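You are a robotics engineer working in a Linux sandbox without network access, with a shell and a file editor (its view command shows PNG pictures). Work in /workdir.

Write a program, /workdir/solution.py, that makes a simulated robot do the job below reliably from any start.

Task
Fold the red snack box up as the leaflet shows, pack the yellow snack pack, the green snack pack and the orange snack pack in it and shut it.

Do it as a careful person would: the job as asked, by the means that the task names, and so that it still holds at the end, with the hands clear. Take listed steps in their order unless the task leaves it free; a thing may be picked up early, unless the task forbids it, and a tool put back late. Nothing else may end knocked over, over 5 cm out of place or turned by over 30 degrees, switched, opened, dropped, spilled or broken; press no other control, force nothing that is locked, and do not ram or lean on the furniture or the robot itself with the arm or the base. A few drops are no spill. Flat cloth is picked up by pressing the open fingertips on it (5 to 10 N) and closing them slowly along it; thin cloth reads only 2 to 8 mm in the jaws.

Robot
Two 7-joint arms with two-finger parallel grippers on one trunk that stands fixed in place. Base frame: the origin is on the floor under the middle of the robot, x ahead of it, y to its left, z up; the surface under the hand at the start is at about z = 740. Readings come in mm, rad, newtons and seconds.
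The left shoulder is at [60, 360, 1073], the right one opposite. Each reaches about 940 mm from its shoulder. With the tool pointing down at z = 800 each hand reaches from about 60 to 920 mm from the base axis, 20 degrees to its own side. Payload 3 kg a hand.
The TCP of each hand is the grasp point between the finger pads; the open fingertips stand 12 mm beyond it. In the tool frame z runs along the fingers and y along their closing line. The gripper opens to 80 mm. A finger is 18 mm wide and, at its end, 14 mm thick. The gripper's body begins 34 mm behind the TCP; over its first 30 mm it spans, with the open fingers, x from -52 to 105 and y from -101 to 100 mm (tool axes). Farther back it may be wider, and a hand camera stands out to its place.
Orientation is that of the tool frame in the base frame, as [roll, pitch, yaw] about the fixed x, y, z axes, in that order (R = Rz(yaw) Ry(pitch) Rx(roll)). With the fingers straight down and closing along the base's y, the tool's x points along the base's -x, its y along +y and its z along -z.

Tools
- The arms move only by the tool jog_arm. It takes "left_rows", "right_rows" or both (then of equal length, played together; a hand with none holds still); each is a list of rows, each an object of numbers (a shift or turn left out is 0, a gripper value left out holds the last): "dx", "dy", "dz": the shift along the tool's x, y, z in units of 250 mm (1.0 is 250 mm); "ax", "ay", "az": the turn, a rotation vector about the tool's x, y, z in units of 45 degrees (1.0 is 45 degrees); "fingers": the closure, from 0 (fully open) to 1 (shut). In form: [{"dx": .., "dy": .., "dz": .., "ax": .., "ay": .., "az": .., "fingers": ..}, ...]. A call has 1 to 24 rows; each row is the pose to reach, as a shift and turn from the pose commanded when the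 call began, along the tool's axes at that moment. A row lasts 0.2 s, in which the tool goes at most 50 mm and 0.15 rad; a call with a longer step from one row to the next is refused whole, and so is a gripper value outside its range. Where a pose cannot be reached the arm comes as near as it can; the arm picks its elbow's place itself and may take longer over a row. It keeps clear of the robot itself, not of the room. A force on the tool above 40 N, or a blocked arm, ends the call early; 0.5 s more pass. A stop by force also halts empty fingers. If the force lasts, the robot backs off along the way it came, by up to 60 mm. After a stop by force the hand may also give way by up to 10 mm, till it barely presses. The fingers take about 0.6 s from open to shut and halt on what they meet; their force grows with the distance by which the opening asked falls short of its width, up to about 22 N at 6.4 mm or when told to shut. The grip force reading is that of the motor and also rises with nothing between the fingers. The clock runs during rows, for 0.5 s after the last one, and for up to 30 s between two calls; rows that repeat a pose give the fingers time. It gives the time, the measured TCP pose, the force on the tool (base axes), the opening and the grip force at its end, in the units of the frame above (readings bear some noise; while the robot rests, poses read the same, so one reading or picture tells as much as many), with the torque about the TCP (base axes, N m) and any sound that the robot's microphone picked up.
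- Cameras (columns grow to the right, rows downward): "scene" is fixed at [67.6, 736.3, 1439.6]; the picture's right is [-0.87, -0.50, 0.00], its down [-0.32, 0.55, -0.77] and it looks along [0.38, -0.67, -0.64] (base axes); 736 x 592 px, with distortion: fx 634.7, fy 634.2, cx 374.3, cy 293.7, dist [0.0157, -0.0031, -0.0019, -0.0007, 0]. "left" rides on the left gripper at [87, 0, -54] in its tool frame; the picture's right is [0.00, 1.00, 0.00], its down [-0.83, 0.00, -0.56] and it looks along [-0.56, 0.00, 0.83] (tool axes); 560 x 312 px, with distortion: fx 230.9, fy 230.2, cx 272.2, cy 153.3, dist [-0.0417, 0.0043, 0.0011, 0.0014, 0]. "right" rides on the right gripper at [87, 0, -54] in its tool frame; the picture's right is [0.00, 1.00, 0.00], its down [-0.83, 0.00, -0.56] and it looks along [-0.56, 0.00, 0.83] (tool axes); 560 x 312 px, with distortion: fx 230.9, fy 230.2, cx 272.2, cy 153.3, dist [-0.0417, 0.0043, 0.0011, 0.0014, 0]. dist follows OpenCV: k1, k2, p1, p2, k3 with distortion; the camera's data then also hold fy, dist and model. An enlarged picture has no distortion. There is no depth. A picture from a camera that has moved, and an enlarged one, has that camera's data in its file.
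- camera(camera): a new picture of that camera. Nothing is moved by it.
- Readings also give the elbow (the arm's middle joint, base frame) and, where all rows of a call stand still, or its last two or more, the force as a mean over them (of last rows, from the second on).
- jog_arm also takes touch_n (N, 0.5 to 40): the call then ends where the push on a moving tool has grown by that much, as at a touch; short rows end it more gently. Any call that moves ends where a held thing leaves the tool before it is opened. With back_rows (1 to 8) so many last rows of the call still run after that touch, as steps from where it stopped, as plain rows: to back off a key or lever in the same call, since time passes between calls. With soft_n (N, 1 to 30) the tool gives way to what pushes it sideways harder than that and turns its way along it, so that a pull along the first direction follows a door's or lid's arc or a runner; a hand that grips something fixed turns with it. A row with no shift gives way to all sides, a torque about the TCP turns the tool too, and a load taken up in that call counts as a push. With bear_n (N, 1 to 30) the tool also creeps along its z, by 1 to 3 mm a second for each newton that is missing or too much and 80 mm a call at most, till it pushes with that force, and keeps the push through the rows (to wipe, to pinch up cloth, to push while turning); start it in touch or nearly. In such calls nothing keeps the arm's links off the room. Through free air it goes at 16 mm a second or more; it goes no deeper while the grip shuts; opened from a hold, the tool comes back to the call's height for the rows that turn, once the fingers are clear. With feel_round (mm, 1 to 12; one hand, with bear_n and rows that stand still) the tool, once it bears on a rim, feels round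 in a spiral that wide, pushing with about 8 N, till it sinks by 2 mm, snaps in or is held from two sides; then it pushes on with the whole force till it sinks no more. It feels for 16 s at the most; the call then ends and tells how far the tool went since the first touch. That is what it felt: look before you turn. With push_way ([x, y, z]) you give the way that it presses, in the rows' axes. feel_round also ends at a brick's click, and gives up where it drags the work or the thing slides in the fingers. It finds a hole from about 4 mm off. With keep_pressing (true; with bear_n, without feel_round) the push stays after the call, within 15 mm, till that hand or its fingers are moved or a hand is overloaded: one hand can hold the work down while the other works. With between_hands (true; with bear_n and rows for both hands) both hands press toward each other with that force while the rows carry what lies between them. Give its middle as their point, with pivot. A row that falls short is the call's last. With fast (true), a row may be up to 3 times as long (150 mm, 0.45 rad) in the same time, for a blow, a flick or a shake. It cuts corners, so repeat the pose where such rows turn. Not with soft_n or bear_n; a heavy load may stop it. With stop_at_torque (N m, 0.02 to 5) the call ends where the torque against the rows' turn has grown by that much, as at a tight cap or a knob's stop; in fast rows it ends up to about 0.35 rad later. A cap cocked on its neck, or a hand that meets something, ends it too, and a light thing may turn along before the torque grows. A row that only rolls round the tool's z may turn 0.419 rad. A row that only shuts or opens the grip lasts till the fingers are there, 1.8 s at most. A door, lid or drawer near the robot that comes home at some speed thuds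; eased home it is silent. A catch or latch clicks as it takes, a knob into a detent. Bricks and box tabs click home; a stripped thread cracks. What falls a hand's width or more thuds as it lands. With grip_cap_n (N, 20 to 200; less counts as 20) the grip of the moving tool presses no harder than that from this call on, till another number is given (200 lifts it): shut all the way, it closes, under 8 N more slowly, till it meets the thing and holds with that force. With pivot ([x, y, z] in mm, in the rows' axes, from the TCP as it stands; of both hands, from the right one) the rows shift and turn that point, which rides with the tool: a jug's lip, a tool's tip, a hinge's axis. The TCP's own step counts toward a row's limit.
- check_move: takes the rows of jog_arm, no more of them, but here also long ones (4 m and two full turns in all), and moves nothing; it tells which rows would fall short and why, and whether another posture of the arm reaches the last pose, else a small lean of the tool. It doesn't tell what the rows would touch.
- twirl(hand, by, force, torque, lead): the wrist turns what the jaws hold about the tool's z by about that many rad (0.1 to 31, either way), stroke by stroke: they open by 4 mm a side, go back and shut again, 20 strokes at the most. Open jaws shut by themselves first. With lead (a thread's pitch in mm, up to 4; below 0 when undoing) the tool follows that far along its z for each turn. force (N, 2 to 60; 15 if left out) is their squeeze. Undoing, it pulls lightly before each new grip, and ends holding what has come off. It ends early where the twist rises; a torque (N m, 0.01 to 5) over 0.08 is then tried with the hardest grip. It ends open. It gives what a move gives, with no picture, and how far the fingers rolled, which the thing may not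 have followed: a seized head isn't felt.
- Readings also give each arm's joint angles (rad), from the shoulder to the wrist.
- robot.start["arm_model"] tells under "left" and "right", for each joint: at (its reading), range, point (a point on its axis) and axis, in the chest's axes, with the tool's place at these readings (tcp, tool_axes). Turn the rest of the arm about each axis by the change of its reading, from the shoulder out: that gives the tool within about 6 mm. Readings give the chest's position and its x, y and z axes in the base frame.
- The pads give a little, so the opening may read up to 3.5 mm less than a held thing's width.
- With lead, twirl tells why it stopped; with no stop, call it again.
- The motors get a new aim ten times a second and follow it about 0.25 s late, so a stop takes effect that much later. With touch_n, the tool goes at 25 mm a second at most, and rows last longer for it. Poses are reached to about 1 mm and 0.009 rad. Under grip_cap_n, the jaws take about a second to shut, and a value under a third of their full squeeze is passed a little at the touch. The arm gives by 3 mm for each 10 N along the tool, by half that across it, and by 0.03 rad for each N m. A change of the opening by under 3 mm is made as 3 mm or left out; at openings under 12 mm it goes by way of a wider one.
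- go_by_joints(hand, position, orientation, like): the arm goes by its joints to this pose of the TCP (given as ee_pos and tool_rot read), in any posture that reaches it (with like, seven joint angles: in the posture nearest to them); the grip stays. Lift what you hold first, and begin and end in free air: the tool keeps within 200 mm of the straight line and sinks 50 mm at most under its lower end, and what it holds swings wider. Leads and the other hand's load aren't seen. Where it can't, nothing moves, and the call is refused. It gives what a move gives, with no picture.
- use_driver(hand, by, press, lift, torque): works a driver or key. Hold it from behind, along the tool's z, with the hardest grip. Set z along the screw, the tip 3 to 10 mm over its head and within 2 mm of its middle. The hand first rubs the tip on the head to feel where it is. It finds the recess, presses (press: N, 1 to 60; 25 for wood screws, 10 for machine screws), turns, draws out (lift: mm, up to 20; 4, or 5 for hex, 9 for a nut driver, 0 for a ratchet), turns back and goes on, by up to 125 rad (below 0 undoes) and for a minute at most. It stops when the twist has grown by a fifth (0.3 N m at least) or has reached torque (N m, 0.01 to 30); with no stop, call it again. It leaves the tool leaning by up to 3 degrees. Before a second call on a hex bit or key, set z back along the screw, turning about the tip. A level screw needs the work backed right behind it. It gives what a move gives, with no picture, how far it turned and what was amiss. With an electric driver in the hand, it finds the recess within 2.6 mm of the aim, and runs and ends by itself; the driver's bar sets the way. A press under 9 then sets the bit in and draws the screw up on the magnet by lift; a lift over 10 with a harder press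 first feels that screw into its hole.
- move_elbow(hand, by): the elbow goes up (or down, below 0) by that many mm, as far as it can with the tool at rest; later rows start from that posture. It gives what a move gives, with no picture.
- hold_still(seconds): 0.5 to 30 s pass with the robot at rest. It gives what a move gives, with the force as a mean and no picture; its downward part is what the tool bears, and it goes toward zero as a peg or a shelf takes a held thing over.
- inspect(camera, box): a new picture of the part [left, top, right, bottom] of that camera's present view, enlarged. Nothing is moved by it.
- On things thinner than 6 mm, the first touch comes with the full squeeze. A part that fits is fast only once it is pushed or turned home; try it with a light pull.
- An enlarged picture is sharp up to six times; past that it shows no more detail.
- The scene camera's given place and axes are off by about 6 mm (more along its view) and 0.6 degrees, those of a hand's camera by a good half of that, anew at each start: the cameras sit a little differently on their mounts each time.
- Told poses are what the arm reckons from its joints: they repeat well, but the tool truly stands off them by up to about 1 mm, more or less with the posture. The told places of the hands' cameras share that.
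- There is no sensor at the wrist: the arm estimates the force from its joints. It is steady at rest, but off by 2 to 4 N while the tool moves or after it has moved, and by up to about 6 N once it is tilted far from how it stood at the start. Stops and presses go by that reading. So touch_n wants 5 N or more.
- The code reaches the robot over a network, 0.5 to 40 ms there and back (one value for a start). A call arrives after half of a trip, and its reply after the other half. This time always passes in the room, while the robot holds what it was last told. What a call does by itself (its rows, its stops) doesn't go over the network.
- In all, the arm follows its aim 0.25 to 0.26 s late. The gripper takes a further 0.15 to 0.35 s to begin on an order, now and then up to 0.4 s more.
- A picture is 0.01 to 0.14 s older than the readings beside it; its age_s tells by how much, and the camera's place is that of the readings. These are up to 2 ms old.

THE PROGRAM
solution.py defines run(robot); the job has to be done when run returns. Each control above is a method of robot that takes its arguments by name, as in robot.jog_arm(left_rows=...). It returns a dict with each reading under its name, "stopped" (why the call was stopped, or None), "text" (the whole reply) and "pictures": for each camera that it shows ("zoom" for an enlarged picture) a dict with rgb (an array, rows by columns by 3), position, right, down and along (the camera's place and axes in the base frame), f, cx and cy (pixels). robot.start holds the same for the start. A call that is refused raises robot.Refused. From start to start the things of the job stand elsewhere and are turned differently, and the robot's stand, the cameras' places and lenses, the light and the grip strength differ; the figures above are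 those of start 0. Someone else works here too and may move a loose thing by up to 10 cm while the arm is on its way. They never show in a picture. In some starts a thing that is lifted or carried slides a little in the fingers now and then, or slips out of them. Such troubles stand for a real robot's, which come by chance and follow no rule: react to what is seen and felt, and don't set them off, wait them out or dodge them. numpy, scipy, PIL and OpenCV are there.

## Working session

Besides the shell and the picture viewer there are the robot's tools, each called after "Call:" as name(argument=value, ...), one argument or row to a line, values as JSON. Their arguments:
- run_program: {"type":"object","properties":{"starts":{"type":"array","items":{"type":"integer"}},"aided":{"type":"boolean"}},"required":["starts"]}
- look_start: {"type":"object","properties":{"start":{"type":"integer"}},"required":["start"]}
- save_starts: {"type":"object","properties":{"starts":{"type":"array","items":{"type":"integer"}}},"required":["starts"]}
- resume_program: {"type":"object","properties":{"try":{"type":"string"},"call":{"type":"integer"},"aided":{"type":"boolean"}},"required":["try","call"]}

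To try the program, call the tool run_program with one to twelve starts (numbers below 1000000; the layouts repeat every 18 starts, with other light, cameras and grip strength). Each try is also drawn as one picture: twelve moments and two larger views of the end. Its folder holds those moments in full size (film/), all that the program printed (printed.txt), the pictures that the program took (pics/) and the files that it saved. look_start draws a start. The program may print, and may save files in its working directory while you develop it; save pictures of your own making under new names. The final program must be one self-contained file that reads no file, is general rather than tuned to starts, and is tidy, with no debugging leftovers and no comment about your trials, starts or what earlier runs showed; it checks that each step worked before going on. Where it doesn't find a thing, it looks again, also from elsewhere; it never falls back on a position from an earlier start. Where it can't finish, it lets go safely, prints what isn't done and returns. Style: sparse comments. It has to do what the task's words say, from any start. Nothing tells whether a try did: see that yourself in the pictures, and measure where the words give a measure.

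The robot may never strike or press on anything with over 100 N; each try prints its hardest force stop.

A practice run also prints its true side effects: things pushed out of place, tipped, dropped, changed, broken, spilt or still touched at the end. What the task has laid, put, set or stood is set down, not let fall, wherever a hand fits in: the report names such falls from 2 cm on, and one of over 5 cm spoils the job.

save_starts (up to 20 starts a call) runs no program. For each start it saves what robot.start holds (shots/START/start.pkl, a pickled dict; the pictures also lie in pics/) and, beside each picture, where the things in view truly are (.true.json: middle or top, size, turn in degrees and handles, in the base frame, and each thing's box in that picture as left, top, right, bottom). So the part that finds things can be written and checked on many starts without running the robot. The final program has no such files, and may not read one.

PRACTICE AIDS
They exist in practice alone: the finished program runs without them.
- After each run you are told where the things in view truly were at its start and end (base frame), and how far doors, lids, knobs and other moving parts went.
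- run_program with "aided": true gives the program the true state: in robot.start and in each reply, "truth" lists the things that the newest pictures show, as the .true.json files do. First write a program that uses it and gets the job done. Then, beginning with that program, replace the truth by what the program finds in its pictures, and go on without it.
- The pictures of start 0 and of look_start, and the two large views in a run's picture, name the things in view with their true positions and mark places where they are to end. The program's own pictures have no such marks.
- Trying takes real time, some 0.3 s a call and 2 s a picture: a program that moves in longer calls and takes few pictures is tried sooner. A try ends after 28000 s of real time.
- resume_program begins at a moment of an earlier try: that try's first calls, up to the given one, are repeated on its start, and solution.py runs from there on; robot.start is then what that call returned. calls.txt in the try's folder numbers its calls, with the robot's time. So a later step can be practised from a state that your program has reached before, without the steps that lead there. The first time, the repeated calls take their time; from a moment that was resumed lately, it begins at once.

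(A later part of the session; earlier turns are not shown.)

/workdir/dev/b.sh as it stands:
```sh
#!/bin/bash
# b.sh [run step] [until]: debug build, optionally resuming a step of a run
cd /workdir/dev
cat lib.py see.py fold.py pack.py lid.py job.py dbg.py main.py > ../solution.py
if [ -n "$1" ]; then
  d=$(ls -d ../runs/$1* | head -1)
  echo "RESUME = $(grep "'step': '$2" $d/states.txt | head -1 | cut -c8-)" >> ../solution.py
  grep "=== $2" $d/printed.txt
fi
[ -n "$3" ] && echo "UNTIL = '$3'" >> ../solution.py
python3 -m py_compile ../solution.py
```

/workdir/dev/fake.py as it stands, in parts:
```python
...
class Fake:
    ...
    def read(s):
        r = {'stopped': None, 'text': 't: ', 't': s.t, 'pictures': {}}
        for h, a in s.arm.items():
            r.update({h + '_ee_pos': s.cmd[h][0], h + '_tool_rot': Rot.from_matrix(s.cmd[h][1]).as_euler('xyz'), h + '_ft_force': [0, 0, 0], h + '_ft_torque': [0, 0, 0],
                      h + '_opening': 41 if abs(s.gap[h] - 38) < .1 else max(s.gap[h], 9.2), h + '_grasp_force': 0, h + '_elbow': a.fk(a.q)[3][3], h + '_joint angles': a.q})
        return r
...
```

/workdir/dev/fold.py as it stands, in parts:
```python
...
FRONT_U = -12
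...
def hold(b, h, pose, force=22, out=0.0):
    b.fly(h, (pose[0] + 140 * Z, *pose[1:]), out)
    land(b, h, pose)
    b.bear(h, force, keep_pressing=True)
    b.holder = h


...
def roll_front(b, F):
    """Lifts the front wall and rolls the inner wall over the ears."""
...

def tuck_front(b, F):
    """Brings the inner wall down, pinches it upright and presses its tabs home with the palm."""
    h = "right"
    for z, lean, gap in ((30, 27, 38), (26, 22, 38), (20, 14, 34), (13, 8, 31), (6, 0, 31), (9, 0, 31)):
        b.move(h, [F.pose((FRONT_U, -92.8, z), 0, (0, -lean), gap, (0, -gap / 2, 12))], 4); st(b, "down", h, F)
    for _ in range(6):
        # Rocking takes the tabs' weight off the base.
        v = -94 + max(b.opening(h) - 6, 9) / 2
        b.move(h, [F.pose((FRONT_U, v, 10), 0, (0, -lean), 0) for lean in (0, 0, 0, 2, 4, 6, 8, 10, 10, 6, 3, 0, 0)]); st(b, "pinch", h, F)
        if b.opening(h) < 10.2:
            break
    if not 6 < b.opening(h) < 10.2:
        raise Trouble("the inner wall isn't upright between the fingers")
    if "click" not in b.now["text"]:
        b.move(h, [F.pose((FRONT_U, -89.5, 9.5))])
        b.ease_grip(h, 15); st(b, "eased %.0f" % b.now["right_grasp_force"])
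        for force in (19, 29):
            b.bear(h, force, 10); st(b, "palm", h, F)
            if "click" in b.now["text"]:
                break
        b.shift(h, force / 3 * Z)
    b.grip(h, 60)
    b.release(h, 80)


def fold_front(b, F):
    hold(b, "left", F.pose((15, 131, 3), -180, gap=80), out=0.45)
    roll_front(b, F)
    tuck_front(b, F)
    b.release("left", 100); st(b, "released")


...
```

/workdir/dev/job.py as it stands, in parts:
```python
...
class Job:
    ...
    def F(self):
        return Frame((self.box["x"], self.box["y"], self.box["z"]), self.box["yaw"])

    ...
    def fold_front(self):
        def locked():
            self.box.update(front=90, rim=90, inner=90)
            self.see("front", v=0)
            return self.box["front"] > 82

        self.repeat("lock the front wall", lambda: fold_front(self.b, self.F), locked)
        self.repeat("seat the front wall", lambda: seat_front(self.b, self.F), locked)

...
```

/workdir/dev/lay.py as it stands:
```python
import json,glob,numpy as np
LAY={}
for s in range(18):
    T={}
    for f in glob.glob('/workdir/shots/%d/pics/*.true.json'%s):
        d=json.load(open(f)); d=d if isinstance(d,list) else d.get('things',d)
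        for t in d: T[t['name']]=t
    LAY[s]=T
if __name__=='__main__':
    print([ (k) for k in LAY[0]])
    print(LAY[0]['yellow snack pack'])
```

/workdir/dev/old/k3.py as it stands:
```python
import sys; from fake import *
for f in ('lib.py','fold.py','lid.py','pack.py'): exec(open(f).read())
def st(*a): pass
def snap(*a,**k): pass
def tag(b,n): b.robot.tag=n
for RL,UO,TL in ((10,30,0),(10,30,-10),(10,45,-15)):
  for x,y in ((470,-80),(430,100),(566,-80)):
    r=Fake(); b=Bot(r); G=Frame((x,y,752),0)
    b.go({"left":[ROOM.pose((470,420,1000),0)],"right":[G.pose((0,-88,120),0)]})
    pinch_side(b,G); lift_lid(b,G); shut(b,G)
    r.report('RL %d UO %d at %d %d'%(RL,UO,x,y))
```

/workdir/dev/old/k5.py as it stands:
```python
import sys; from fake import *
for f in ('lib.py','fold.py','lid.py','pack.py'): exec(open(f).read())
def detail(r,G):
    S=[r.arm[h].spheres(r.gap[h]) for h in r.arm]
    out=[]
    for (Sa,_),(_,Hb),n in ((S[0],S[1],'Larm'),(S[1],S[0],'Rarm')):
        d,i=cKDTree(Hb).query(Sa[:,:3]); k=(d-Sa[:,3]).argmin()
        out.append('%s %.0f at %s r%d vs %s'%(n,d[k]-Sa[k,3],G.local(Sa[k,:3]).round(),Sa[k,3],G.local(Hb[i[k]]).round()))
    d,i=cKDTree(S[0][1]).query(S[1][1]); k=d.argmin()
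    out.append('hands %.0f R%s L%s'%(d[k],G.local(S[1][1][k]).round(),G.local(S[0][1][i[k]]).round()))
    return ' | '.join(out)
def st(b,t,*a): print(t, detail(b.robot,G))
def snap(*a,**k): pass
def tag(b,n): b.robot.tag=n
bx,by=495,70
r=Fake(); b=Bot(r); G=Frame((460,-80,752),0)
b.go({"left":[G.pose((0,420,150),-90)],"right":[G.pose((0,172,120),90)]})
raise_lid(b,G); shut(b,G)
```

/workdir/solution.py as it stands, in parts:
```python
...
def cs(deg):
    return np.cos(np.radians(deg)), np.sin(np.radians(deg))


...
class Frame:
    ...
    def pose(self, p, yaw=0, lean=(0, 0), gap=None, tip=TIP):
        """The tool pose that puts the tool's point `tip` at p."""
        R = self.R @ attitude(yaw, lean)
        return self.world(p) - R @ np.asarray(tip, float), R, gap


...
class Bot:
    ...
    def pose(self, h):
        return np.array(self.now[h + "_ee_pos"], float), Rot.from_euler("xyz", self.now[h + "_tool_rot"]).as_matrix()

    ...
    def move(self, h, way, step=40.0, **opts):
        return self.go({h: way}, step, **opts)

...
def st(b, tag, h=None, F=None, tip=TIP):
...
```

Call:
resume_program(
  try="055_start0",
  call=146,
  aided=true,
)

```text
start 0: the program ran to its end; ended at 424 s after 54 calls; force stops 0; side effects: none; picture: runs/061_start0/film.png
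truly, at the start (base frame, mm): red snack box middle [435.0, 100.0, 753.0], turned -5.0 degrees; yellow snack pack middle [572.0, -180.0, 762.0], turned -95.0 degrees; red snack box inside top [435.0, 102.0, 755.0], turned -5.0 degrees; green snack pack middle [419.0, -254.0, 762.0], turned -88.0 degrees; orange snack pack middle [360.0, -230.0, 762.0], turned -89.0 degrees; order box leaflet middle [758.0, 45.0, 873.0], turned -79.0 degrees; red snack box right back ear middle [556.0, 205.0, 753.0], turned to 0.0 degrees (shut 90.0, open 0.0); red snack box right side middle [545.0, 90.0, 753.0], turned to 0.0 degrees (shut 90.0, open 0.0); red snack box right lid wing middle [557.0, 320.0, 753.0], turned to 0.0 degrees (shut 90.0, open 0.0); red snack box inner wall middle [418.0, -70.0, 753.0], turned to 0.0 degrees (shut 90.0, open 0.0); red snack box back wall middle [446.0, 216.0, 753.0], turned to -0.0 degrees (shut 90.0, open 0.0); red snack box wall top middle [421.0, -43.0, 753.0], turned to -0.0 degrees (shut 90.0, open 0.0); order box board middle [445.0, 70.0, 746.0], turned -90.0 degrees; red snack box lid middle [456.0, 327.0, 753.0], turned to 0.0 degrees (shut 90.0, open 0.0); red snack box right front ear middle [534.0, -27.0, 753.0], turned to -0.0 degrees (shut 90.0, open 0.0); red snack box front wall middle [424.0, -15.0, 753.0], turned to -0.0 degrees (shut 90.0, open 0.0)
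truly, at the end (base frame, mm): red snack box middle [380.0, 101.0, 754.0], turned -4.0 degrees; yellow snack pack middle [572.0, -180.0, 762.0], turned -95.0 degrees; red snack box inside top [380.0, 102.0, 755.0], turned -4.0 degrees; green snack pack middle [419.0, -254.0, 762.0], turned -88.0 degrees; orange snack pack middle [360.0, -230.0, 762.0], turned -89.0 degrees; red snack box lid flap middle [402.0, 434.0, 754.0], turned to 0.1 degrees (shut 90.0, open 0.0); red snack box lid middle [395.0, 327.0, 753.0], turned to 0.0 degrees (shut 90.0, open 0.0); red snack box right lid wing middle [496.0, 324.0, 754.0], turned to 0.2 degrees (shut 90.0, open 0.0); red snack box left lid wing middle [294.0, 337.0, 754.0], turned to 0.0 degrees (shut 90.0, open 0.0); red snack box back wall middle [388.0, 217.0, 754.0], turned to -0.0 degrees (shut 90.0, open 0.0); red snack box right back ear middle [445.0, 185.0, 778.0], turned to 88.9 degrees (shut 90.0, open 0.0); red snack box left back ear middle [328.0, 193.0, 778.0], turned to 89.0 degrees (shut 90.0, open 0.0); red snack box wall top middle [375.0, 12.0, 803.0], turned to 87.9 degrees (shut 90.0, open 0.0); red snack box right front ear middle [431.0, 9.0, 778.0], turned to 89.6 degrees (shut 90.0, open 0.0); red snack box front wall middle [374.0, 9.0, 778.0], turned to 89.4 degrees (shut 90.0, open 0.0); red snack box inner wall middle [375.0, 16.0, 779.0], turned to 91.3 degrees (shut 90.0, open 0.0)
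truly, parts that move: red snack box right back ear turns from 90 (shut) to 0 (open) degrees: 0 at the start, 0 to 89 on the way, 88.9 at the end; red snack box right side turns from 90 (shut) to 0 (open) degrees: 0 at the start, 0 to 90.7 on the way, 90.6 at the end; red snack box right lid wing turns from 90 (shut) to 0 (open) degrees: 0 at the start, 0 to 0.2 on the way, 0.2 at the end; red snack box inner wall turns from 90 (shut) to 0 (open) degrees: 0 at the start, -0.6 to 100.1 on the way, 91.3 at the end; red snack box back wall turns from 90 (shut) to 0 (open) degrees: -0 at the start, -0 to 1.8 on the way, -0 at the end; red snack box wall top turns from 90 (shut) to 0 (open) degrees: -0 at the start, -0.1 to 97.7 on the way, 87.9 at the end; red snack box lid turns from 90 (shut) to 0 (open) degrees: 0 at the start, 0 to 0 on the way, 0 at the end; red snack box right front ear turns from 90 (shut) to 0 (open) degrees: -0 at the start, -0 to 90.1 on the way, 89.6 at the end
=== lock the front wall call 0 t=320
in z0=0.4 t=338 [ -11.6 -208.7    1.1] F[ -2.3 -11.6   5.2] gap 0.0/15N box 380,100,753 y-4 t0 fS=91 nFE=90 fFE=89 nBE=89 fBE=89
52 t=342 [ -12.  -157.7   63. ] F[ 0.1 -1.8  1.1] gap 0.0/14N box 380,101,753 y-4 t0 FW=15 WT=53 IW=12
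out t=344 [ -12.4 -219.3    7.6] F[0.3 1.1 0.2] gap 0.0/14N box 380,101,753 y-4 t0 FW=1 WT=22 IW=-1
under t=347 [ -12.1 -183.5   27.5] F[ 1.7 -0.7 -0.1] gap 0.0/14N box 380,101,753 y-4 t0 FW=6 WT=37 IW=5
55 t=348 [ -12.2 -152.2   62.5] F[-0.8 -0.5  1.2] gap 0.0/14N box 380,101,756 y-4 t2 FW=25 WT=51 IW=9 BW=2
90 t=351 [ -11.9 -129.7   61.4] F[1.2 0.  0.7] gap 59.2/0N box 380,101,753 y-4 t0 FW=70 WT=42 IW=7 BW=-0
roll t=352 [ -11.9 -118.5   58.2] F[1.4 0.4 3.1] gap 59.8/0N box 380,101,753 y-4 t0 FW=76 WT=47
roll t=353 [ -11.8 -106.7   52.7] F[1.4 0.9 3.6] gap 59.8/1N box 380,101,753 y-4 t0 FW=82 WT=53 IW=10
roll t=355 [-11.6 -95.4  49.1] F[0.3 0.9 5.5] gap 50.6/2N box 380,101,753 y-4 t0 nS=91 FW=89 WT=57
roll t=356 [-11.8 -87.1  45. ] F[ 0.3 -2.6  4.4] gap 42.2/0N box 380,101,753 y-4 t0 WT=73
roll t=357 [-12.1 -79.3  42.1] F[ 0.  -1.6  3.8] gap 38.4/0N box 380,101,753 y-4 t0 WT=83
down t=358 [-12.2 -76.9  39.4] F[ 1.1 -1.4  3.1] gap 38.7/1N box 380,101,753 y-4 t0 WT=89
down t=359 [-12.  -76.4  34.4] F[-0.5 -2.4  4.8] gap 38.1/2N box 380,101,753 y-4 t0 WT=98 IW=11
down t=362 [-11.3 -77.   24.8] F[-2.   0.7  4.3] gap 35.2/2N box 380,100,753 y-4 t0 IW=33
down t=364 [-11.2 -78.   15. ] F[ 0.5 -1.5  3.4] gap 32.3/1N box 380,101,753 y-4 t0 IW=48
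down t=366 [-11.9 -78.    5.9] F[-0.9 -2.1 -0.9] gap 32.0/3N box 380,101,753 y-4 t0 IW=54
down t=367 [-12.1 -77.7   7.5] F[-1.2 -0.7 -2.7] gap 32.3/3N box 380,101,754 y-4 t1 
pinch t=370 [-11.6 -84.6  10.2] F[ -2.9 -10.8   2.2] gap 16.0/22N box 381,101,755 y-4 t1 WT=72 IW=98
   HEARD heard: click, click
pinch t=374 [-11.9 -90.1   9.6] F[-1.9 -2.  -0.9] gap 9.3/22N box 380,100,754 y-4 t0 WT=80 IW=100
released t=379 box 380,100,753 y-4 t0 
SEE#0 l share 0.99 at 380.5 99.9 -3.8 err 0.5 -0.1 0.2 FW=89(90)
seat t=403 [-47.9 -82.5  52.2] F[-4.1  1.5 13.9] gap 0.0/17N box 380,100,753 y-4 t0 WT=87 IW=92
seat t=410 [ 46.  -82.2  52.2] F[-4.8  0.1 15.6] gap 0.0/18N box 380,101,753 y-4 t0 
SEE#1 l share 0.99 at 380.4 100.7 -3.8 err 0.4 -0.3 0.2 FW=89(89)
end t=424 box 380,101,754 y-4 t0 fFE=90 nBE=89 fBE=89 FW=89 WT=88 IW=91 BW=-0 LID=0 nW=0 fW=0 FL=0
```

```bash
cd /workdir/dev && python3 - <<'EOF'
s=open('fold.py').read()
s=s.replace('''def tuck_front(b, F):''','''def catch_front(b, F):
    """Stands up a front wall that has sprung back with the inner wall already rolled."""
    def at(a, r, lean=35, gap=50):
        return F.pose((FRONT_U, -92.8 - r * cs(a)[0], r * cs(a)[1]), 0, (0, -lean), gap, (0, -gap / 2, 12))

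    b.move("right", [at(65, 130), at(50, 75)])
    b.move("right", [at(42, 40)], 5); st(b, "behind", "right", F)
    b.move("right", [at(a, 38, 35 - (a - 45) / 6, 50 - (a - 45) / 5) for a in range(45, 91, 5)]); st(b, "caught", "right", F)


def tuck_front(b, F):''')
s=s.replace('''def fold_front(b, F):
    hold(b, "left", F.pose((15, 131, 3), -180, gap=80), out=0.45)
    roll_front(b, F)
''','''def fold_front(b, F, rolled):
    hold(b, "left", F.pose((15, 130, 3), -180, gap=80), out=0.45)
    (catch_front if rolled else roll_front)(b, F)
''')
open('fold.py','w').write(s)
s=open('job.py').read()
s=s.replace('lambda: fold_front(self.b, self.F), locked)','lambda: fold_front(self.b, self.F, self.box.get("front", 0) > 28), locked, 4)')
open('job.py','w').write(s)
EOF
./b.sh 055_start5 'lock the front' 'lock the front wall'; echo "RESUME['box'].update(front=50, rim=90, inner=90, x=561.9, y=159.5, yaw=-1.1)" >> ../solution.py; sed -n 192,200p ../runs/055_start5/calls.txt
```

```text
=== lock the front wall call 161 t=350
192 400.5 s jog_arm
193 401.8 s jog_arm
194 403.6 s jog_arm
195 406.5 s go_by_joints
196 408.0 s jog_arm
197 409.4 s jog_arm
198 414.0 s go_by_joints
199 414.0 s camera
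200 419.0 s go_by_joints
```

Call:
resume_program(
  try="055_start5",
  call=199,
  aided=true,
)

```text
start 5: the program ran to its end; ended at 500 s after 43 calls; force stops 0; side effects: none; picture: runs/062_start5/film.png
truly, at the start (base frame, mm): red snack box middle [636.0, 153.0, 753.0], turned -1.0 degrees; yellow snack pack middle [758.0, -195.0, 762.0], turned 14.0 degrees; red snack box inside top [636.0, 155.0, 755.0], turned -1.0 degrees; green snack pack middle [720.0, -82.0, 762.0], turned 11.0 degrees; orange snack pack middle [479.0, -183.0, 762.0], turned -68.0 degrees; red snack box left side middle [525.0, 154.0, 753.0], turned to 0.0 degrees (shut 90.0, open 0.0); red snack box left back ear middle [526.0, 270.0, 753.0], turned to 0.0 degrees (shut 90.0, open 0.0); red snack box left front ear middle [524.0, 37.0, 753.0], turned to -0.0 degrees (shut 90.0, open 0.0); order box board middle [636.0, 160.0, 746.0], turned -91.0 degrees; red snack box back wall middle [637.0, 270.0, 753.0], turned to -0.0 degrees (shut 90.0, open 0.0); red snack box front wall middle [635.0, 37.0, 753.0], turned to -0.0 degrees (shut 90.0, open 0.0); red snack box inner wall middle [635.0, -18.0, 753.0], turned to 0.0 degrees (shut 90.0, open 0.0); red snack box wall top middle [635.0, 9.0, 753.0], turned to -0.0 degrees (shut 90.0, open 0.0); red snack box left lid wing middle [537.0, 385.0, 753.0], turned to 0.0 degrees (shut 90.0, open 0.0); red snack box right side middle [747.0, 152.0, 753.0], turned to 0.0 degrees (shut 90.0, open 0.0); red snack box lid middle [638.0, 381.0, 753.0], turned to 0.0 degrees (shut 90.0, open 0.0)
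truly, at the end (base frame, mm): red snack box middle [563.0, 158.0, 754.0], turned -1.0 degrees; yellow snack pack middle [758.0, -195.0, 762.0], turned 14.0 degrees; red snack box inside top [563.0, 160.0, 755.0], turned -1.0 degrees; green snack pack middle [721.0, -82.0, 762.0], turned 11.0 degrees; orange snack pack middle [480.0, -182.0, 762.0], turned -68.0 degrees; red snack box left lid wing middle [468.0, 391.0, 754.0], turned to 0.1 degrees (shut 90.0, open 0.0); red snack box lid flap middle [572.0, 492.0, 754.0], turned to 0.2 degrees (shut 90.0, open 0.0); red snack box lid middle [569.0, 385.0, 753.0], turned to 0.0 degrees (shut 90.0, open 0.0); red snack box left back ear middle [507.0, 248.0, 778.0], turned to 89.1 degrees (shut 90.0, open 0.0); red snack box right lid wing middle [670.0, 386.0, 754.0], turned to 0.2 degrees (shut 90.0, open 0.0); red snack box back wall middle [566.0, 274.0, 754.0], turned to -0.0 degrees (shut 90.0, open 0.0); red snack box right back ear middle [624.0, 245.0, 778.0], turned to 88.8 degrees (shut 90.0, open 0.0); red snack box left side middle [477.0, 160.0, 778.0], turned to 90.3 degrees (shut 90.0, open 0.0)
truly, parts that move: red snack box left side turns from 90 (shut) to 0 (open) degrees: 0 at the start, 0 to 90.5 on the way, 90.3 at the end; red snack box left back ear turns from 90 (shut) to 0 (open) degrees: 0 at the start, 0 to 89.3 on the way, 89.1 at the end; red snack box left front ear turns from 90 (shut) to 0 (open) degrees: -0 at the start, -0 to 90.3 on the way, 89.6 at the end; red snack box back wall turns from 90 (shut) to 0 (open) degrees: -0 at the start, -0 to 0.5 on the way, -0 at the end; red snack box front wall turns from 90 (shut) to 0 (open) degrees: -0 at the start, -0 to 90.5 on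 the way, 89.4 at the end; red snack box inner wall turns from 90 (shut) to 0 (open) degrees: 0 at the start, 0 to 105.9 on the way, 92.6 at the end; red snack box wall top turns from 90 (shut) to 0 (open) degrees: -0 at the start, -0 to 98.4 on the way, 86.6 at the end; red snack box left lid wing turns from 90 (shut) to 0 (open) degrees: 0 at the start, 0 to 0.1 on the way, 0.1 at the end
=== lock the front wall call 0 t=414
behind t=429 [ -12.9 -102.3   41.2] F[-1.2  0.4  3.2] gap 50.0/0N box 562,158,753 y-1 t0 nS=90 nFE=89 fFE=89 nBE=89 fBE=89 FW=52 WT=66 IW=49
caught t=432 [-12.5 -75.7  48.3] F[ 0.6 -6.7  1.8] gap 42.1/1N box 562,158,754 y-1 t0 fS=90 FW=90 WT=57 IW=44
down t=434 [-12.7 -76.8  39.5] F[-0.1 -5.6  4.7] gap 38.1/1N box 563,158,753 y-1 t0 WT=59
down t=435 [-11.8 -76.1  35.4] F[-0.8 -5.5  5.8] gap 38.3/1N box 563,158,753 y-1 t0 WT=65 IW=48
down t=436 [-12.1 -77.5  26.8] F[ 0.4 -4.3  5.2] gap 32.7/2N box 563,159,753 y-1 t0 WT=78 IW=55
down t=439 [-11.8 -78.   18.2] F[-2.7 -7.2  6.5] gap 31.3/3N box 563,159,753 y-1 t0 WT=84 IW=61
down t=442 [-11.5 -76.9   7.7] F[ 0.  -4.3  5.2] gap 32.7/3N box 563,159,753 y-1 t0 IW=65
   HANDS 6 mm apart, row 0, t=443.0
down t=443 [-11.5 -77.6   8.4] F[ 1.8 -4.7  1.9] gap 31.6/4N box 563,159,754 y-1 t0 
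pinch t=446 [-11.5 -85.5   8.8] F[ -2.3 -14.4   3.5] gap 12.7/18N box 563,160,754 y-1 t0 WT=69 IW=106
   HEARD heard: click, click
pinch t=449 [-12.1 -88.9   9.7] F[-2.3 -3.1  0.4] gap 9.5/21N box 563,159,754 y-2 t0 WT=80 IW=100
released t=453 box 563,158,753 y-1 t0 
SEE#0 l share 0.98 at 563.6 159.3 -1.4 err 0.6 1.3 -0.4 FW=88(90)
seat t=478 [-45.9 -82.9  51.7] F[-2.6  0.4 14.5] gap 0.0/17N box 563,159,753 y-1 t0 WT=86 IW=93
seat t=485 [ 46.  -81.3  52.1] F[-3.4 -2.2 15.1] gap 0.0/17N box 563,158,753 y-1 t0 
SEE#1 l share 0.98 at 563.2 159.0 -1.4 err 0.2 1.0 -0.4 FW=88(89)
end t=500 box 563,158,754 y-1 t0 nS=90 nBE=89 fBE=89 BW=-0 LID=0 nW=0 fW=0 FL=0
```

```bash
cd /workdir/dev
cat fake.py; cat k3.py k5.py k1.py; awk '$1>112 && $1<129' ../runs/055_start3/joints.txt | cut -c1-200
```

```text
"""Kinematic stand-in for the robot: reports reach, joint margins and arm-arm clearance."""
import os, pickle, numpy as np
from scipy.spatial.transform import Rotation as Rot
from scipy.spatial import cKDTree
ST = pickle.load(open('/workdir/shots/4/start.pkl', 'rb'))
CH = np.array([0, 0, 1073.])

def rot(a, t):
    K = np.array([[0, -a[2], a[1]], [a[2], 0, -a[0]], [-a[1], a[0], 0]])
    return np.eye(3) + np.sin(t) * K + (1 - np.cos(t)) * K @ K

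def seg(a, b, r, s=12):
    n = max(2, int(np.linalg.norm(b - a) / s))
    return np.c_[a + np.linspace(0, 1, n)[:, None] * (b - a), np.full(n, r)]

def boxp(x, y, z, s=10):
    g = [np.linspace(a, c, max(2, int((c - a) / s) + 1)) for a, c in (x, y, z)]
    P = np.stack(np.meshgrid(*g, indexing="ij"), -1)
    m = np.ones(P.shape[:3], bool); m[1:-1, 1:-1, 1:-1] = False
    return P[m]
BODY = np.vstack([boxp((-28, 28), (-101, 101), (-100, -34)), boxp((-52, -30), (-25, 25), (-100, -34)), boxp((30, 115), (-22, 22), (-90, -48))])

class Arm:
    def __init__(s, h):
        m = ST['arm_model'][h]; s.h = h
        s.at = np.array(m['at']); s.rng = np.array(m['range']); s.P = np.array(m['point']) + CH
        s.A = np.array(m['axis']); s.A /= np.linalg.norm(s.A, axis=1)[:, None]
        s.tcp = np.array(m['tcp']) + CH; s.R0 = np.array(m['tool_axes']).T
        s.q = s.at.copy(); P, A = s.P, s.A
        x = s.R0[:, 0]; A = A * np.array([1, 1, 1, 1, 1, -1, 1] if h == 'left' else [-1, 1, -1, 1, -1, 1, -1])[:, None]
        s.caps = [(0, seg(P[0] - [0, 0, 300], P[0], 70)), (0, seg(P[0] - 60 * A[1], P[0] + 60 * A[1], 80)), (2, seg(P[1], P[2], 60)), (3, seg(P[3] - 60 * A[3], P[3] + 60 * A[3], 58)),
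                  (4, seg(P[4] + A[4] * 384, P[4] + A[4] * 220, 56)), (4, seg(P[4] + A[4] * 220, P[4] + A[4] * 180 + 50 * A[5], 48)),
                  (4, seg(P[4] + A[4] * 150 + 80 * A[5], P[4] + A[4] * 40 + 95 * A[5], 28)), (4, seg(P[5] + 55 * A[5], P[5] + 78 * A[5], 52)),
                  (5, seg(P[5], P[6] + 107 * A[6], 50)), (5, seg(P[6] + 140 * A[6], P[6] + 40 * A[6], 46)), (6, seg(P[6] + 24 * A[6], P[6] + 22 * A[6] + 70 * x, 22))]
    def fk(s, q):
        R, t = np.eye(3), np.zeros(3); T = []; ax = []; pt = []
        for i in range(7):
            a, p = R @ s.A[i], R @ s.P[i] + t
            Ri = rot(a, q[i] - s.at[i]); R, t = Ri @ R, Ri @ (t - p) + p
            T.append((R, t)); ax.append(a); pt.append(p)
        return R @ s.tcp + t, R @ s.R0, np.array(ax), np.array(pt), T
    def swing(s, pt):
        ax = pt[4] - pt[0]; ax /= np.linalg.norm(ax); r = pt[3] - pt[0]; r = r - ax * (r @ ax); up = np.array([0, 0, 1.]) - ax * ax[2]
        return np.arctan2(np.cross(up, r) @ ax, up @ r) * (-1 if s.h == 'left' else 1)
    def ik(s, p, R, sw=None):
        q = s.q; lo, hi = s.rng.T
        for it in range(60):
            tp, tR, ax, pt, _ = s.fk(q)
            e = np.r_[(p - tp) / 300, Rot.from_matrix(R @ tR.T).as_rotvec()]
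            if np.abs(e).max() < 1e-3: break
            J = np.vstack([np.cross(ax, tp - pt).T / 300, ax.T])
            dq = J.T @ np.linalg.solve(J @ J.T + 1e-4 * np.eye(6), e)
            stuck = ((q >= hi) & (dq > 0)) | ((q <= lo) & (dq < 0))
            if stuck.any():
                J = J * ~stuck; dq = J.T @ np.linalg.solve(J @ J.T + 1e-4 * np.eye(6), e)
            q = np.clip(q + dq / max(1, np.abs(dq).max() / 0.08), lo, hi)
        s.q = q
        s.err = np.linalg.norm(s.fk(q)[0] - p) + 100 * np.linalg.norm(Rot.from_matrix(R @ s.fk(q)[1].T).as_rotvec())
    def spheres(s, gap):
        p, R, ax, pt, T = s.fk(s.q)
        out = [np.c_[c[:, :3] @ T[i][0].T + T[i][1], c[:, 3]] for i, c in s.caps]
        f = [boxp((-9, 9), sorted((k * gap / 2, k * (gap / 2 + w))), z) for k in (-1, 1) for w, z in ((14, (-8, 12)), (25, (-34, -20)))]
        return np.vstack(out), p + np.vstack([BODY] + f) @ R.T

def clearance(a, b):
    (Sa, Ha), (Sb, Hb) = a, b
    d = {'arms': (np.linalg.norm(Sa[:, None, :3] - Sb[None, :, :3], axis=2) - Sa[:, None, 3] - Sb[None, :, 3]).min()}
    ta, tb = cKDTree(Ha), cKDTree(Hb)
    d['Larm-Rhand'] = (tb.query(Sa[:, :3])[0] - Sa[:, 3]).min(); d['Rarm-Lhand'] = (ta.query(Sb[:, :3])[0] - Sb[:, 3]).min()
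    D = np.linalg.norm(Sa[:, None, :3] - Sb[None, :, :3], axis=2) - Sa[:, None, 3] - Sb[None, :, 3]; i, j = np.unravel_index(D.argmin(), D.shape); clearance.at = '%s %s' % (Sa[i].round(), Sb[j].round())
    d['hands'] = ta.query(Hb, distance_upper_bound=60)[0].min()
    return d

class Fake:
    class Refused(Exception): pass
    def __init__(s, sw=0.0):
        s.arm = {h: Arm(h) for h in ('left', 'right')}; s.sw = sw; s.t = 0; s.log = {}; s.where = {}; s.tag = ''
        s.cmd = {h: a.fk(a.q)[:2] for h, a in s.arm.items()}; s.gap = {h: 80. for h in s.arm}
        for a in s.arm.values(): a.err = 0
        s.start = s.read()
    def read(s):
        r = {'stopped': None, 'text': 't: ', 't': s.t, 'pictures': {}}
        for h, a in s.arm.items():
            r.update({h + '_ee_pos': s.cmd[h][0], h + '_tool_rot': Rot.from_matrix(s.cmd[h][1]).as_euler('xyz'), h + '_ft_force': [0, 0, 0], h + '_ft_torque': [0, 0, 0],
                      h + '_opening': 41 if abs(s.gap[h] - 38) < .1 else max(s.gap[h], 9.2), h + '_grasp_force': 0, h + '_elbow': a.fk(a.q)[3][3], h + '_joint angles': a.q})
        return r
    def note(s):
        L = s.log.setdefault(s.tag, {})
        S = [s.arm[h].spheres(s.gap[h]) for h in s.arm]
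        d = clearance(*S)
        for h, x in zip('LR', S): d[h + ' floor'] = min(x[1][:len(BODY), 2].min(), (x[0][25:, 2] - x[0][25:, 3]).min()) - 752
        for h, a in s.arm.items():
            m = np.degrees(np.minimum(a.q - a.rng[:, 0], a.rng[:, 1] - a.q))
            d['%s q%d' % (h[0].upper(), m.argmin() + 1)] = m.min(); d[h[0].upper() + ' miss'] = -a.err
            pt = a.fk(a.q)[3]; d[h[0].upper() + ' out'] = (520 if h == 'left' else 500) - abs(pt[3][1]); d[h[0].upper() + ' swing'] = 55 - abs(np.degrees(a.swing(pt)))
            d[h[0].upper() + ' reach'] = 719 - np.linalg.norm(a.fk(a.q)[3][4] - a.P[0])
        for k, v in d.items():
            if v < L.get(k, 1e9):
                L[k] = v; s.where[s.tag, k] = 't=%.0f %s ' % (s.t, clearance.at) + ' | '.join('%s tcp%s yaw%.0f elb%s wr%s q7=%.0f' % (h[0], f[0].round(), np.degrees(np.arctan2(-f[1][1, 0], -f[1][0, 0])), f[3][3].round(), f[3][4].round(), np.degrees(a.q[6])) for h, a in s.arm.items() for f in [a.fk(a.q)])
    def jog_arm(s, left_rows=None, right_rows=None, **o):
        rows = {h: r for h, r in (('left', left_rows), ('right', right_rows)) if r}
        n = len(next(iter(rows.values()))); base = dict(s.cmd)
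        stop = None
        for k in range(n):
            for h, r in rows.items():
                g = lambda *ks: np.array([r[k].get(x, 0) for x in ks])
                p0, R0 = base[h]
                s.cmd[h] = p0 + R0 @ g('dx', 'dy', 'dz') * 250, R0 @ Rot.from_rotvec(g('ax', 'ay', 'az') * np.pi / 4).as_matrix()
                if 'fingers' in r[k]: s.gap[h] = 80 * (1 - r[k]['fingers'])
                if k % 2 == 0 or k == n - 1: s.arm[h].ik(*s.cmd[h], s.sw)
            if k % 2 == 0 or k == n - 1: s.note()
            if 'touch_n' in o and (s.cmd[h][0] + 12 * s.cmd[h][1][:, 2])[2] < (755.5 if o['touch_n'] == 7 else 752.5): stop = 'touch'; break
        s.t += 0.2 * n + 0.5
        return {**s.read(), 'stopped': stop}
    def go_by_joints(s, hand, position, orientation, like):
        a = s.arm[hand]; s.cmd[hand] = np.array(position), Rot.from_euler('xyz', orientation).as_matrix()
        q0 = a.q; a.q = np.clip(np.array(like, float), *a.rng.T); a.ik(*s.cmd[hand]); a.ik(*s.cmd[hand]); q1 = a.q; s.t += 3
        for k in np.linspace(0.15, 1, 7): a.q = q0 + (q1 - q0) * k; s.note()
        return s.read()
    def hold_still(s, seconds): s.t += seconds; return s.read()
    def report(s, title):
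        out = []
        for tag, L in s.log.items():
            lim = lambda k: -3 if 'miss' in k else 0 if 'out' in k or 'swing' in k else 7 if k == 'hands' or 'floor' in k else 4 if ' q' in k else 12 if 'reach' in k else 3 if k == 'arms' else 20
            bad = ['%s %.0f' % (k, v) for k, v in L.items() if v < lim(k)]
            if bad and tag: out.append('[%s: %s]' % (tag, ', '.join(bad)))
            if os.environ.get('V'): out += ['\n      %s %s\n' % (k, s.where[tag, k]) for k, v in L.items() if v < lim(k) and tag and ' q' not in k]
        print(title, ' '.join(out) or 'ok')
from fake import *
import sys
def at(run,t,g=(80,0)):
    L=[l.split() for l in open('../runs/%s/joints.txt'%run)]
    l=[x for x in L if x[1]=='left' and float(x[0])<t][-1]; r=[x for x in L if x[1]=='right' and float(x[0])<t][-1]
    A,B=Arm('left'),Arm('right'); A.q=np.array(l[2:9],float); B.q=np.array(r[2:9],float)
    a,b=A.spheres(g[0]),B.spheres(g[1]); print(run,t,{k:round(v) for k,v in clearance(a,b).items() if v<1e3},clearance.at, l[-9:], r[-6:])
for a in sys.argv[2:]: at(sys.argv[1],float(a))
from fake import *
import sys,glob
for run in sys.argv[1:]:
  for d in sorted(glob.glob('../runs/%s*'%run)):
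    A={h:Arm(h) for h in('left','right')}; got=set(); out=[]
    for l in open(d+'/joints.txt'):
        x=l.split(); A[x[1]].q=np.array(x[2:9],float); got.add(x[1])
        if len(got)<2: continue
        if np.linalg.norm(A['left'].fk(A['left'].q)[0]-A['right'].fk(A['right'].q)[0])>450: continue
        c=clearance(A['left'].spheres(40),A['right'].spheres(40)); c.pop('hands')
        k=min(c,key=c.get)
        if c[k]<18: out.append('%s:%s %.0f'%(x[0].split('.')[0],k[:4],c[k]))
    print(d,' '.join(out))
import sys; from fake import *
from lay import LAY
for f in ('lib.py','see.py','fold.py','pack.py','lid.py','job.py'): exec(open(f).read())
def st(*a): pass
seen=rep=fail=finish=st
def resume(j,s): return s
def mark(j,n): j.b.robot.tag=n.split()[0]+'-'+n.split()[-1]; j.stage=j.b.robot.tag
Bot.trace=lambda *a:None
Bot.look=lambda *a:None
def tagged(name):
    f=globals()[name]
    def g(b,*a,**k):
        old=b.robot.tag; b.robot.tag=old+'/'+name+''.join(str(x) for x in a[1:2] if isinstance(x,int))+(a[0][0] if isinstance(a[0],str) else '')
        try: return f(b,*a,**k)
        finally: b.robot.tag=old
    globals()[name]=g
for n in 'drag_blank fold_lengthwise fold_ears fold_front seat_front crease_flap draw_tray raise_lid close_lid push_pack'.split(): tagged(n)
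_mp=move_pack
def move_pack(b,P,o,g,fl,F,v):
    _mp(b,P,o,g,fl,F,v); n=min(TRUE,key=lambda n:np.linalg.norm(TRUE[n].o-P.o)); TRUE[n]=F.sub((0,v,0),0)
_pp=push_pack
def push_pack(b,F,v,g):
    _pp(b,F,v,g); n=min(TRUE,key=lambda n:np.linalg.norm(TRUE[n].o-F.world((0,v,0)))); TRUE[n]=F.sub((0,g,0),0)
def fit(self,view,panels=()):
    if not hasattr(self,'init'): self.init=1; t=L['red snack box']; self.box.update(x=t['centre'][0],y=t['centre'][1],yaw=t['yaw'])
    for p in panels: self.box[p]=90 if p!='flap' else 70
    return True
Job.fit=fit
def find_pack(v,n,*a): return TRUE[n],True
def ear_angle(*a): return 90
def fit_box(v,s,*a): return s,1
def find_board(*a):
    t=L.get('order box board') or dict(centre=[445,220 if S==2 else 120]); return 1,Frame((*t['centre'][:2],752),0)
_print=print
def one(s):
    global L,TRUE,S,print
    S=s; L=LAY[s]; TRUE={n:Frame((*L[n+' snack pack']['centre'][:2],752),L[n+' snack pack']['yaw']) for n in PACKS}
    out=[]; print=lambda *a:out.append(' '.join(map(str,a))) if not str(a[0]).startswith(('{','offset')) else 0
    r=Fake(); run(r); print=_print
    r.report('%d t=%.0f %s'%(s,r.t,' '.join(out)))
np.set_printoptions(precision=0,suppress=True)
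from multiprocessing import Pool
with Pool(2) as p: p.map(one,[int(a) for a in sys.argv[1:]])
114.8 right 1.279 0.670 -0.091 1.955 -0.641 0.473 1.787 142.000 -112.100 1270.000 304.600 213.000 777.500 -0.341 -20.398 -0.076
120.6 right 1.342 0.571 -0.061 2.033 -0.627 0.529 1.840 119.000 -127.000 1295.100 251.200 211.500 804.600 -0.202 -19.882 0.048
122.2 left -0.538 0.586 0.824 2.456 -0.536 0.691 -2.393 281.000 421.000 1305.100 420.400 187.800 769.200 -180.281 19.595 -0.063
123.7 right 1.340 0.572 -0.061 2.032 -0.628 0.527 1.840 120.000 -127.100 1294.100 252.000 211.700 804.000 -0.202 -19.882 0.048
125.1 right 1.342 0.571 -0.061 2.033 -0.628 0.527 1.841 118.800 -127.000 1293.900 251.000 211.500 803.800 -0.202 -19.882 0.048
125.8 right 1.342 0.571 -0.061 2.033 -0.628 0.527 1.841 118.800 -127.000 1293.900 251.100 211.500 803.800 -0.202 -19.882 0.048
127.1 left -0.738 0.414 1.073 2.506 -0.337 0.801 -2.503 228.800 416.000 1346.100 416.400 188.100 833.300 -179.996 20.111 0.024
127.8 right 1.339 0.548 -0.056 2.042 -0.620 0.541 1.831 119.100 -131.800 1299.900 251.100 211.000 813.900 -0.259 -19.882 0.067
128.9 left -0.737 0.415 1.072 2.505 -0.337 0.803 -2.503 230.100 416.200 1345.900 416.900 188.100 833.300 -180.098 20.111 0.053
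```

```bash
cd /workdir/dev && python3 k3.py 055_start3 115 121 128 | cut -c1-400; python3 k5.py 055 052 | cut -c1-600; python3 - <<'EOF'
from lay import LAY
for s in range(18):
    L=LAY[s]; g=lambda n:(L[n]['centre'][:2],L[n]['yaw']) if n in L else None
    print(s,g('red snack box'),g('order box board'),g('order box leaflet'))
EOF
```

```text
055_start3 115.0 {'arms': 38, 'Larm-Rhand': 77, 'Rarm-Lhand': 101, 'hands': 39} [ 378.  190. 1004.   52.] [245. 155. 975.  50.] ['281.100', '422.000', '1305.800', '417.600', '188.000', '769.300', '-180.245', '19.766', '-0.172'] ['304.600', '213.000', '777.500', '-0.341', '-20.398', '-0.076']
055_start3 121.0 {'arms': 5, 'Larm-Rhand': 66, 'Rarm-Lhand': 161} [  91.  309. 1073.   80.] [ 170.  212. 1030.   46.] ['281.100', '422.000', '1305.800', '417.600', '188.000', '769.300', '-180.245', '19.766', '-0.172'] ['251.200', '211.500', '804.600', '-0.202', '-19.882', '0.048']
055_start3 128.0 {'arms': 3, 'Larm-Rhand': 66, 'Rarm-Lhand': 141} [ 100.  316. 1073.   80.] [ 169.  212. 1040.   46.] ['228.800', '416.000', '1346.100', '416.400', '188.100', '833.300', '-179.996', '20.111', '0.024'] ['251.100', '211.000', '813.900', '-0.259', '-19.882', '0.067']
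../runs/055_start0 462:Rarm 14 464:Rarm 14 466:Rarm 13 467:Rarm 18 494:Rarm -44 497:Rarm -45 499:Rarm -45 500:Rarm -41 501:arms -27 506:arms -54 510:arms -48 512:Rarm -44 515:Rarm -43 516:Rarm -41 517:arms -10 521:arms -53 532:Rarm -41 534:Rarm -44 535:Rarm -42 537:Rarm -42 538:Rarm -41 539:Larm -6 543:arms -49 564:Rarm -43 567:Rarm -43 569:Rarm -44 570:Rarm -40 571:arms -24 576:arms -48 580:arms -43 582:Rarm -42 584:Rarm -42 584:Rarm -40 586:arms -31 590:arms -49 607:Rarm -47 609:Rarm -47 611:Rarm -47 612:arms -51 614:arms -43 618:arms -48 623:arms -47 625:Rarm -44 626:Rarm -45 627:arms -69 6
../runs/055_start17 145:arms 16 415:Rarm 11 417:Rarm 11 419:Rarm 10 420:Rarm 16 479:Rarm -2 482:Rarm -2 483:Rarm -3 485:Rarm -1 495:Rarm -44 497:Rarm -44 527:Rarm 4 530:Rarm 3 531:Rarm 3 532:Rarm 6 543:Rarm -40 545:Rarm -40 546:Rarm -10 547:Rarm -7 548:Larm 17 567:Rarm -30 571:Rarm -31 572:Rarm -31 573:Rarm -27 575:Rarm 8 583:Rarm -43 585:Rarm -43 586:Rarm -44 588:Rarm -41 589:arms -2 629:Larm 18 690:arms 11 693:arms 1 778:Rarm -16
../runs/055_start3 120:arms 5 122:arms 5 123:arms 6 125:arms 5 125:arms 5 127:arms 5 127:arms 3 128:arms 3 130:arms 5 133:arms 14 135:Larm 11
../runs/055_start5 132:arms 17 133:arms 16
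../runs/052_start3 124:arms -74 226:arms 11 419:Larm 18 420:Larm 13 421:Larm 17 424:arms 3 425:arms 7 428:arms 6 430:arms 7 431:arms 10 432:arms 10 475:Larm 16 476:Larm 13 477:Larm 14 479:Larm 14 480:Larm 14 523:Larm 12 524:Larm 13 525:Larm 13
../runs/052_start4 86:arms -61 152:arms 10 306:arms 16 587:Larm 18 589:Larm 17 644:arms 15 646:arms 14 647:arms 8 650:arms 1 730:Rarm -14
0 ([435.0, 100.0], -5.0) ([445.0, 70.0], -90.0) ([758.0, 45.0], -79.0)
1 ([436.0, 122.0], 0.0) ([436.0, 128.0], -90.0) None
2 ([447.0, 275.0], -5.0) None None
3 ([432.0, 202.0], 0.0) ([432.0, 208.0], -90.0) ([800.0, 113.0], -72.0)
4 ([495.0, 63.0], 0.0) ([495.0, 70.0], -90.0) None
5 ([636.0, 153.0], -1.0) ([636.0, 160.0], -91.0) None
6 ([538.0, 97.0], 0.0) ([538.0, 104.0], -90.0) ([839.0, 162.0], -91.0)
7 ([445.0, 163.0], 0.0) ([445.0, 170.0], -90.0) ([789.0, 134.0], -96.0)
8 ([486.0, 159.0], 0.0) ([486.0, 166.0], -90.0) None
9 ([445.0, 163.0], 0.0) ([445.0, 170.0], -90.0) ([748.0, 200.0], -82.0)
10 ([436.0, 162.0], 0.0) ([436.0, 169.0], -90.0) ([776.0, 84.0], -94.0)
11 ([445.0, 163.0], 0.0) ([445.0, 170.0], -90.0) None
12 ([445.0, 113.0], 0.0) ([445.0, 120.0], -90.0) None
13 ([494.0, 160.0], 0.0) ([494.0, 167.0], -90.0) ([772.0, 112.0], -91.0)
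14 ([445.0, 163.0], 0.0) ([445.0, 170.0], -90.0) None
15 ([445.0, 213.0], 0.0) ([445.0, 220.0], -90.0) None
16 ([445.0, 113.0], 0.0) None ([762.0, 83.0], -87.0)
17 ([512.0, 243.0], -2.0) ([539.0, 168.0], -90.0) None
```

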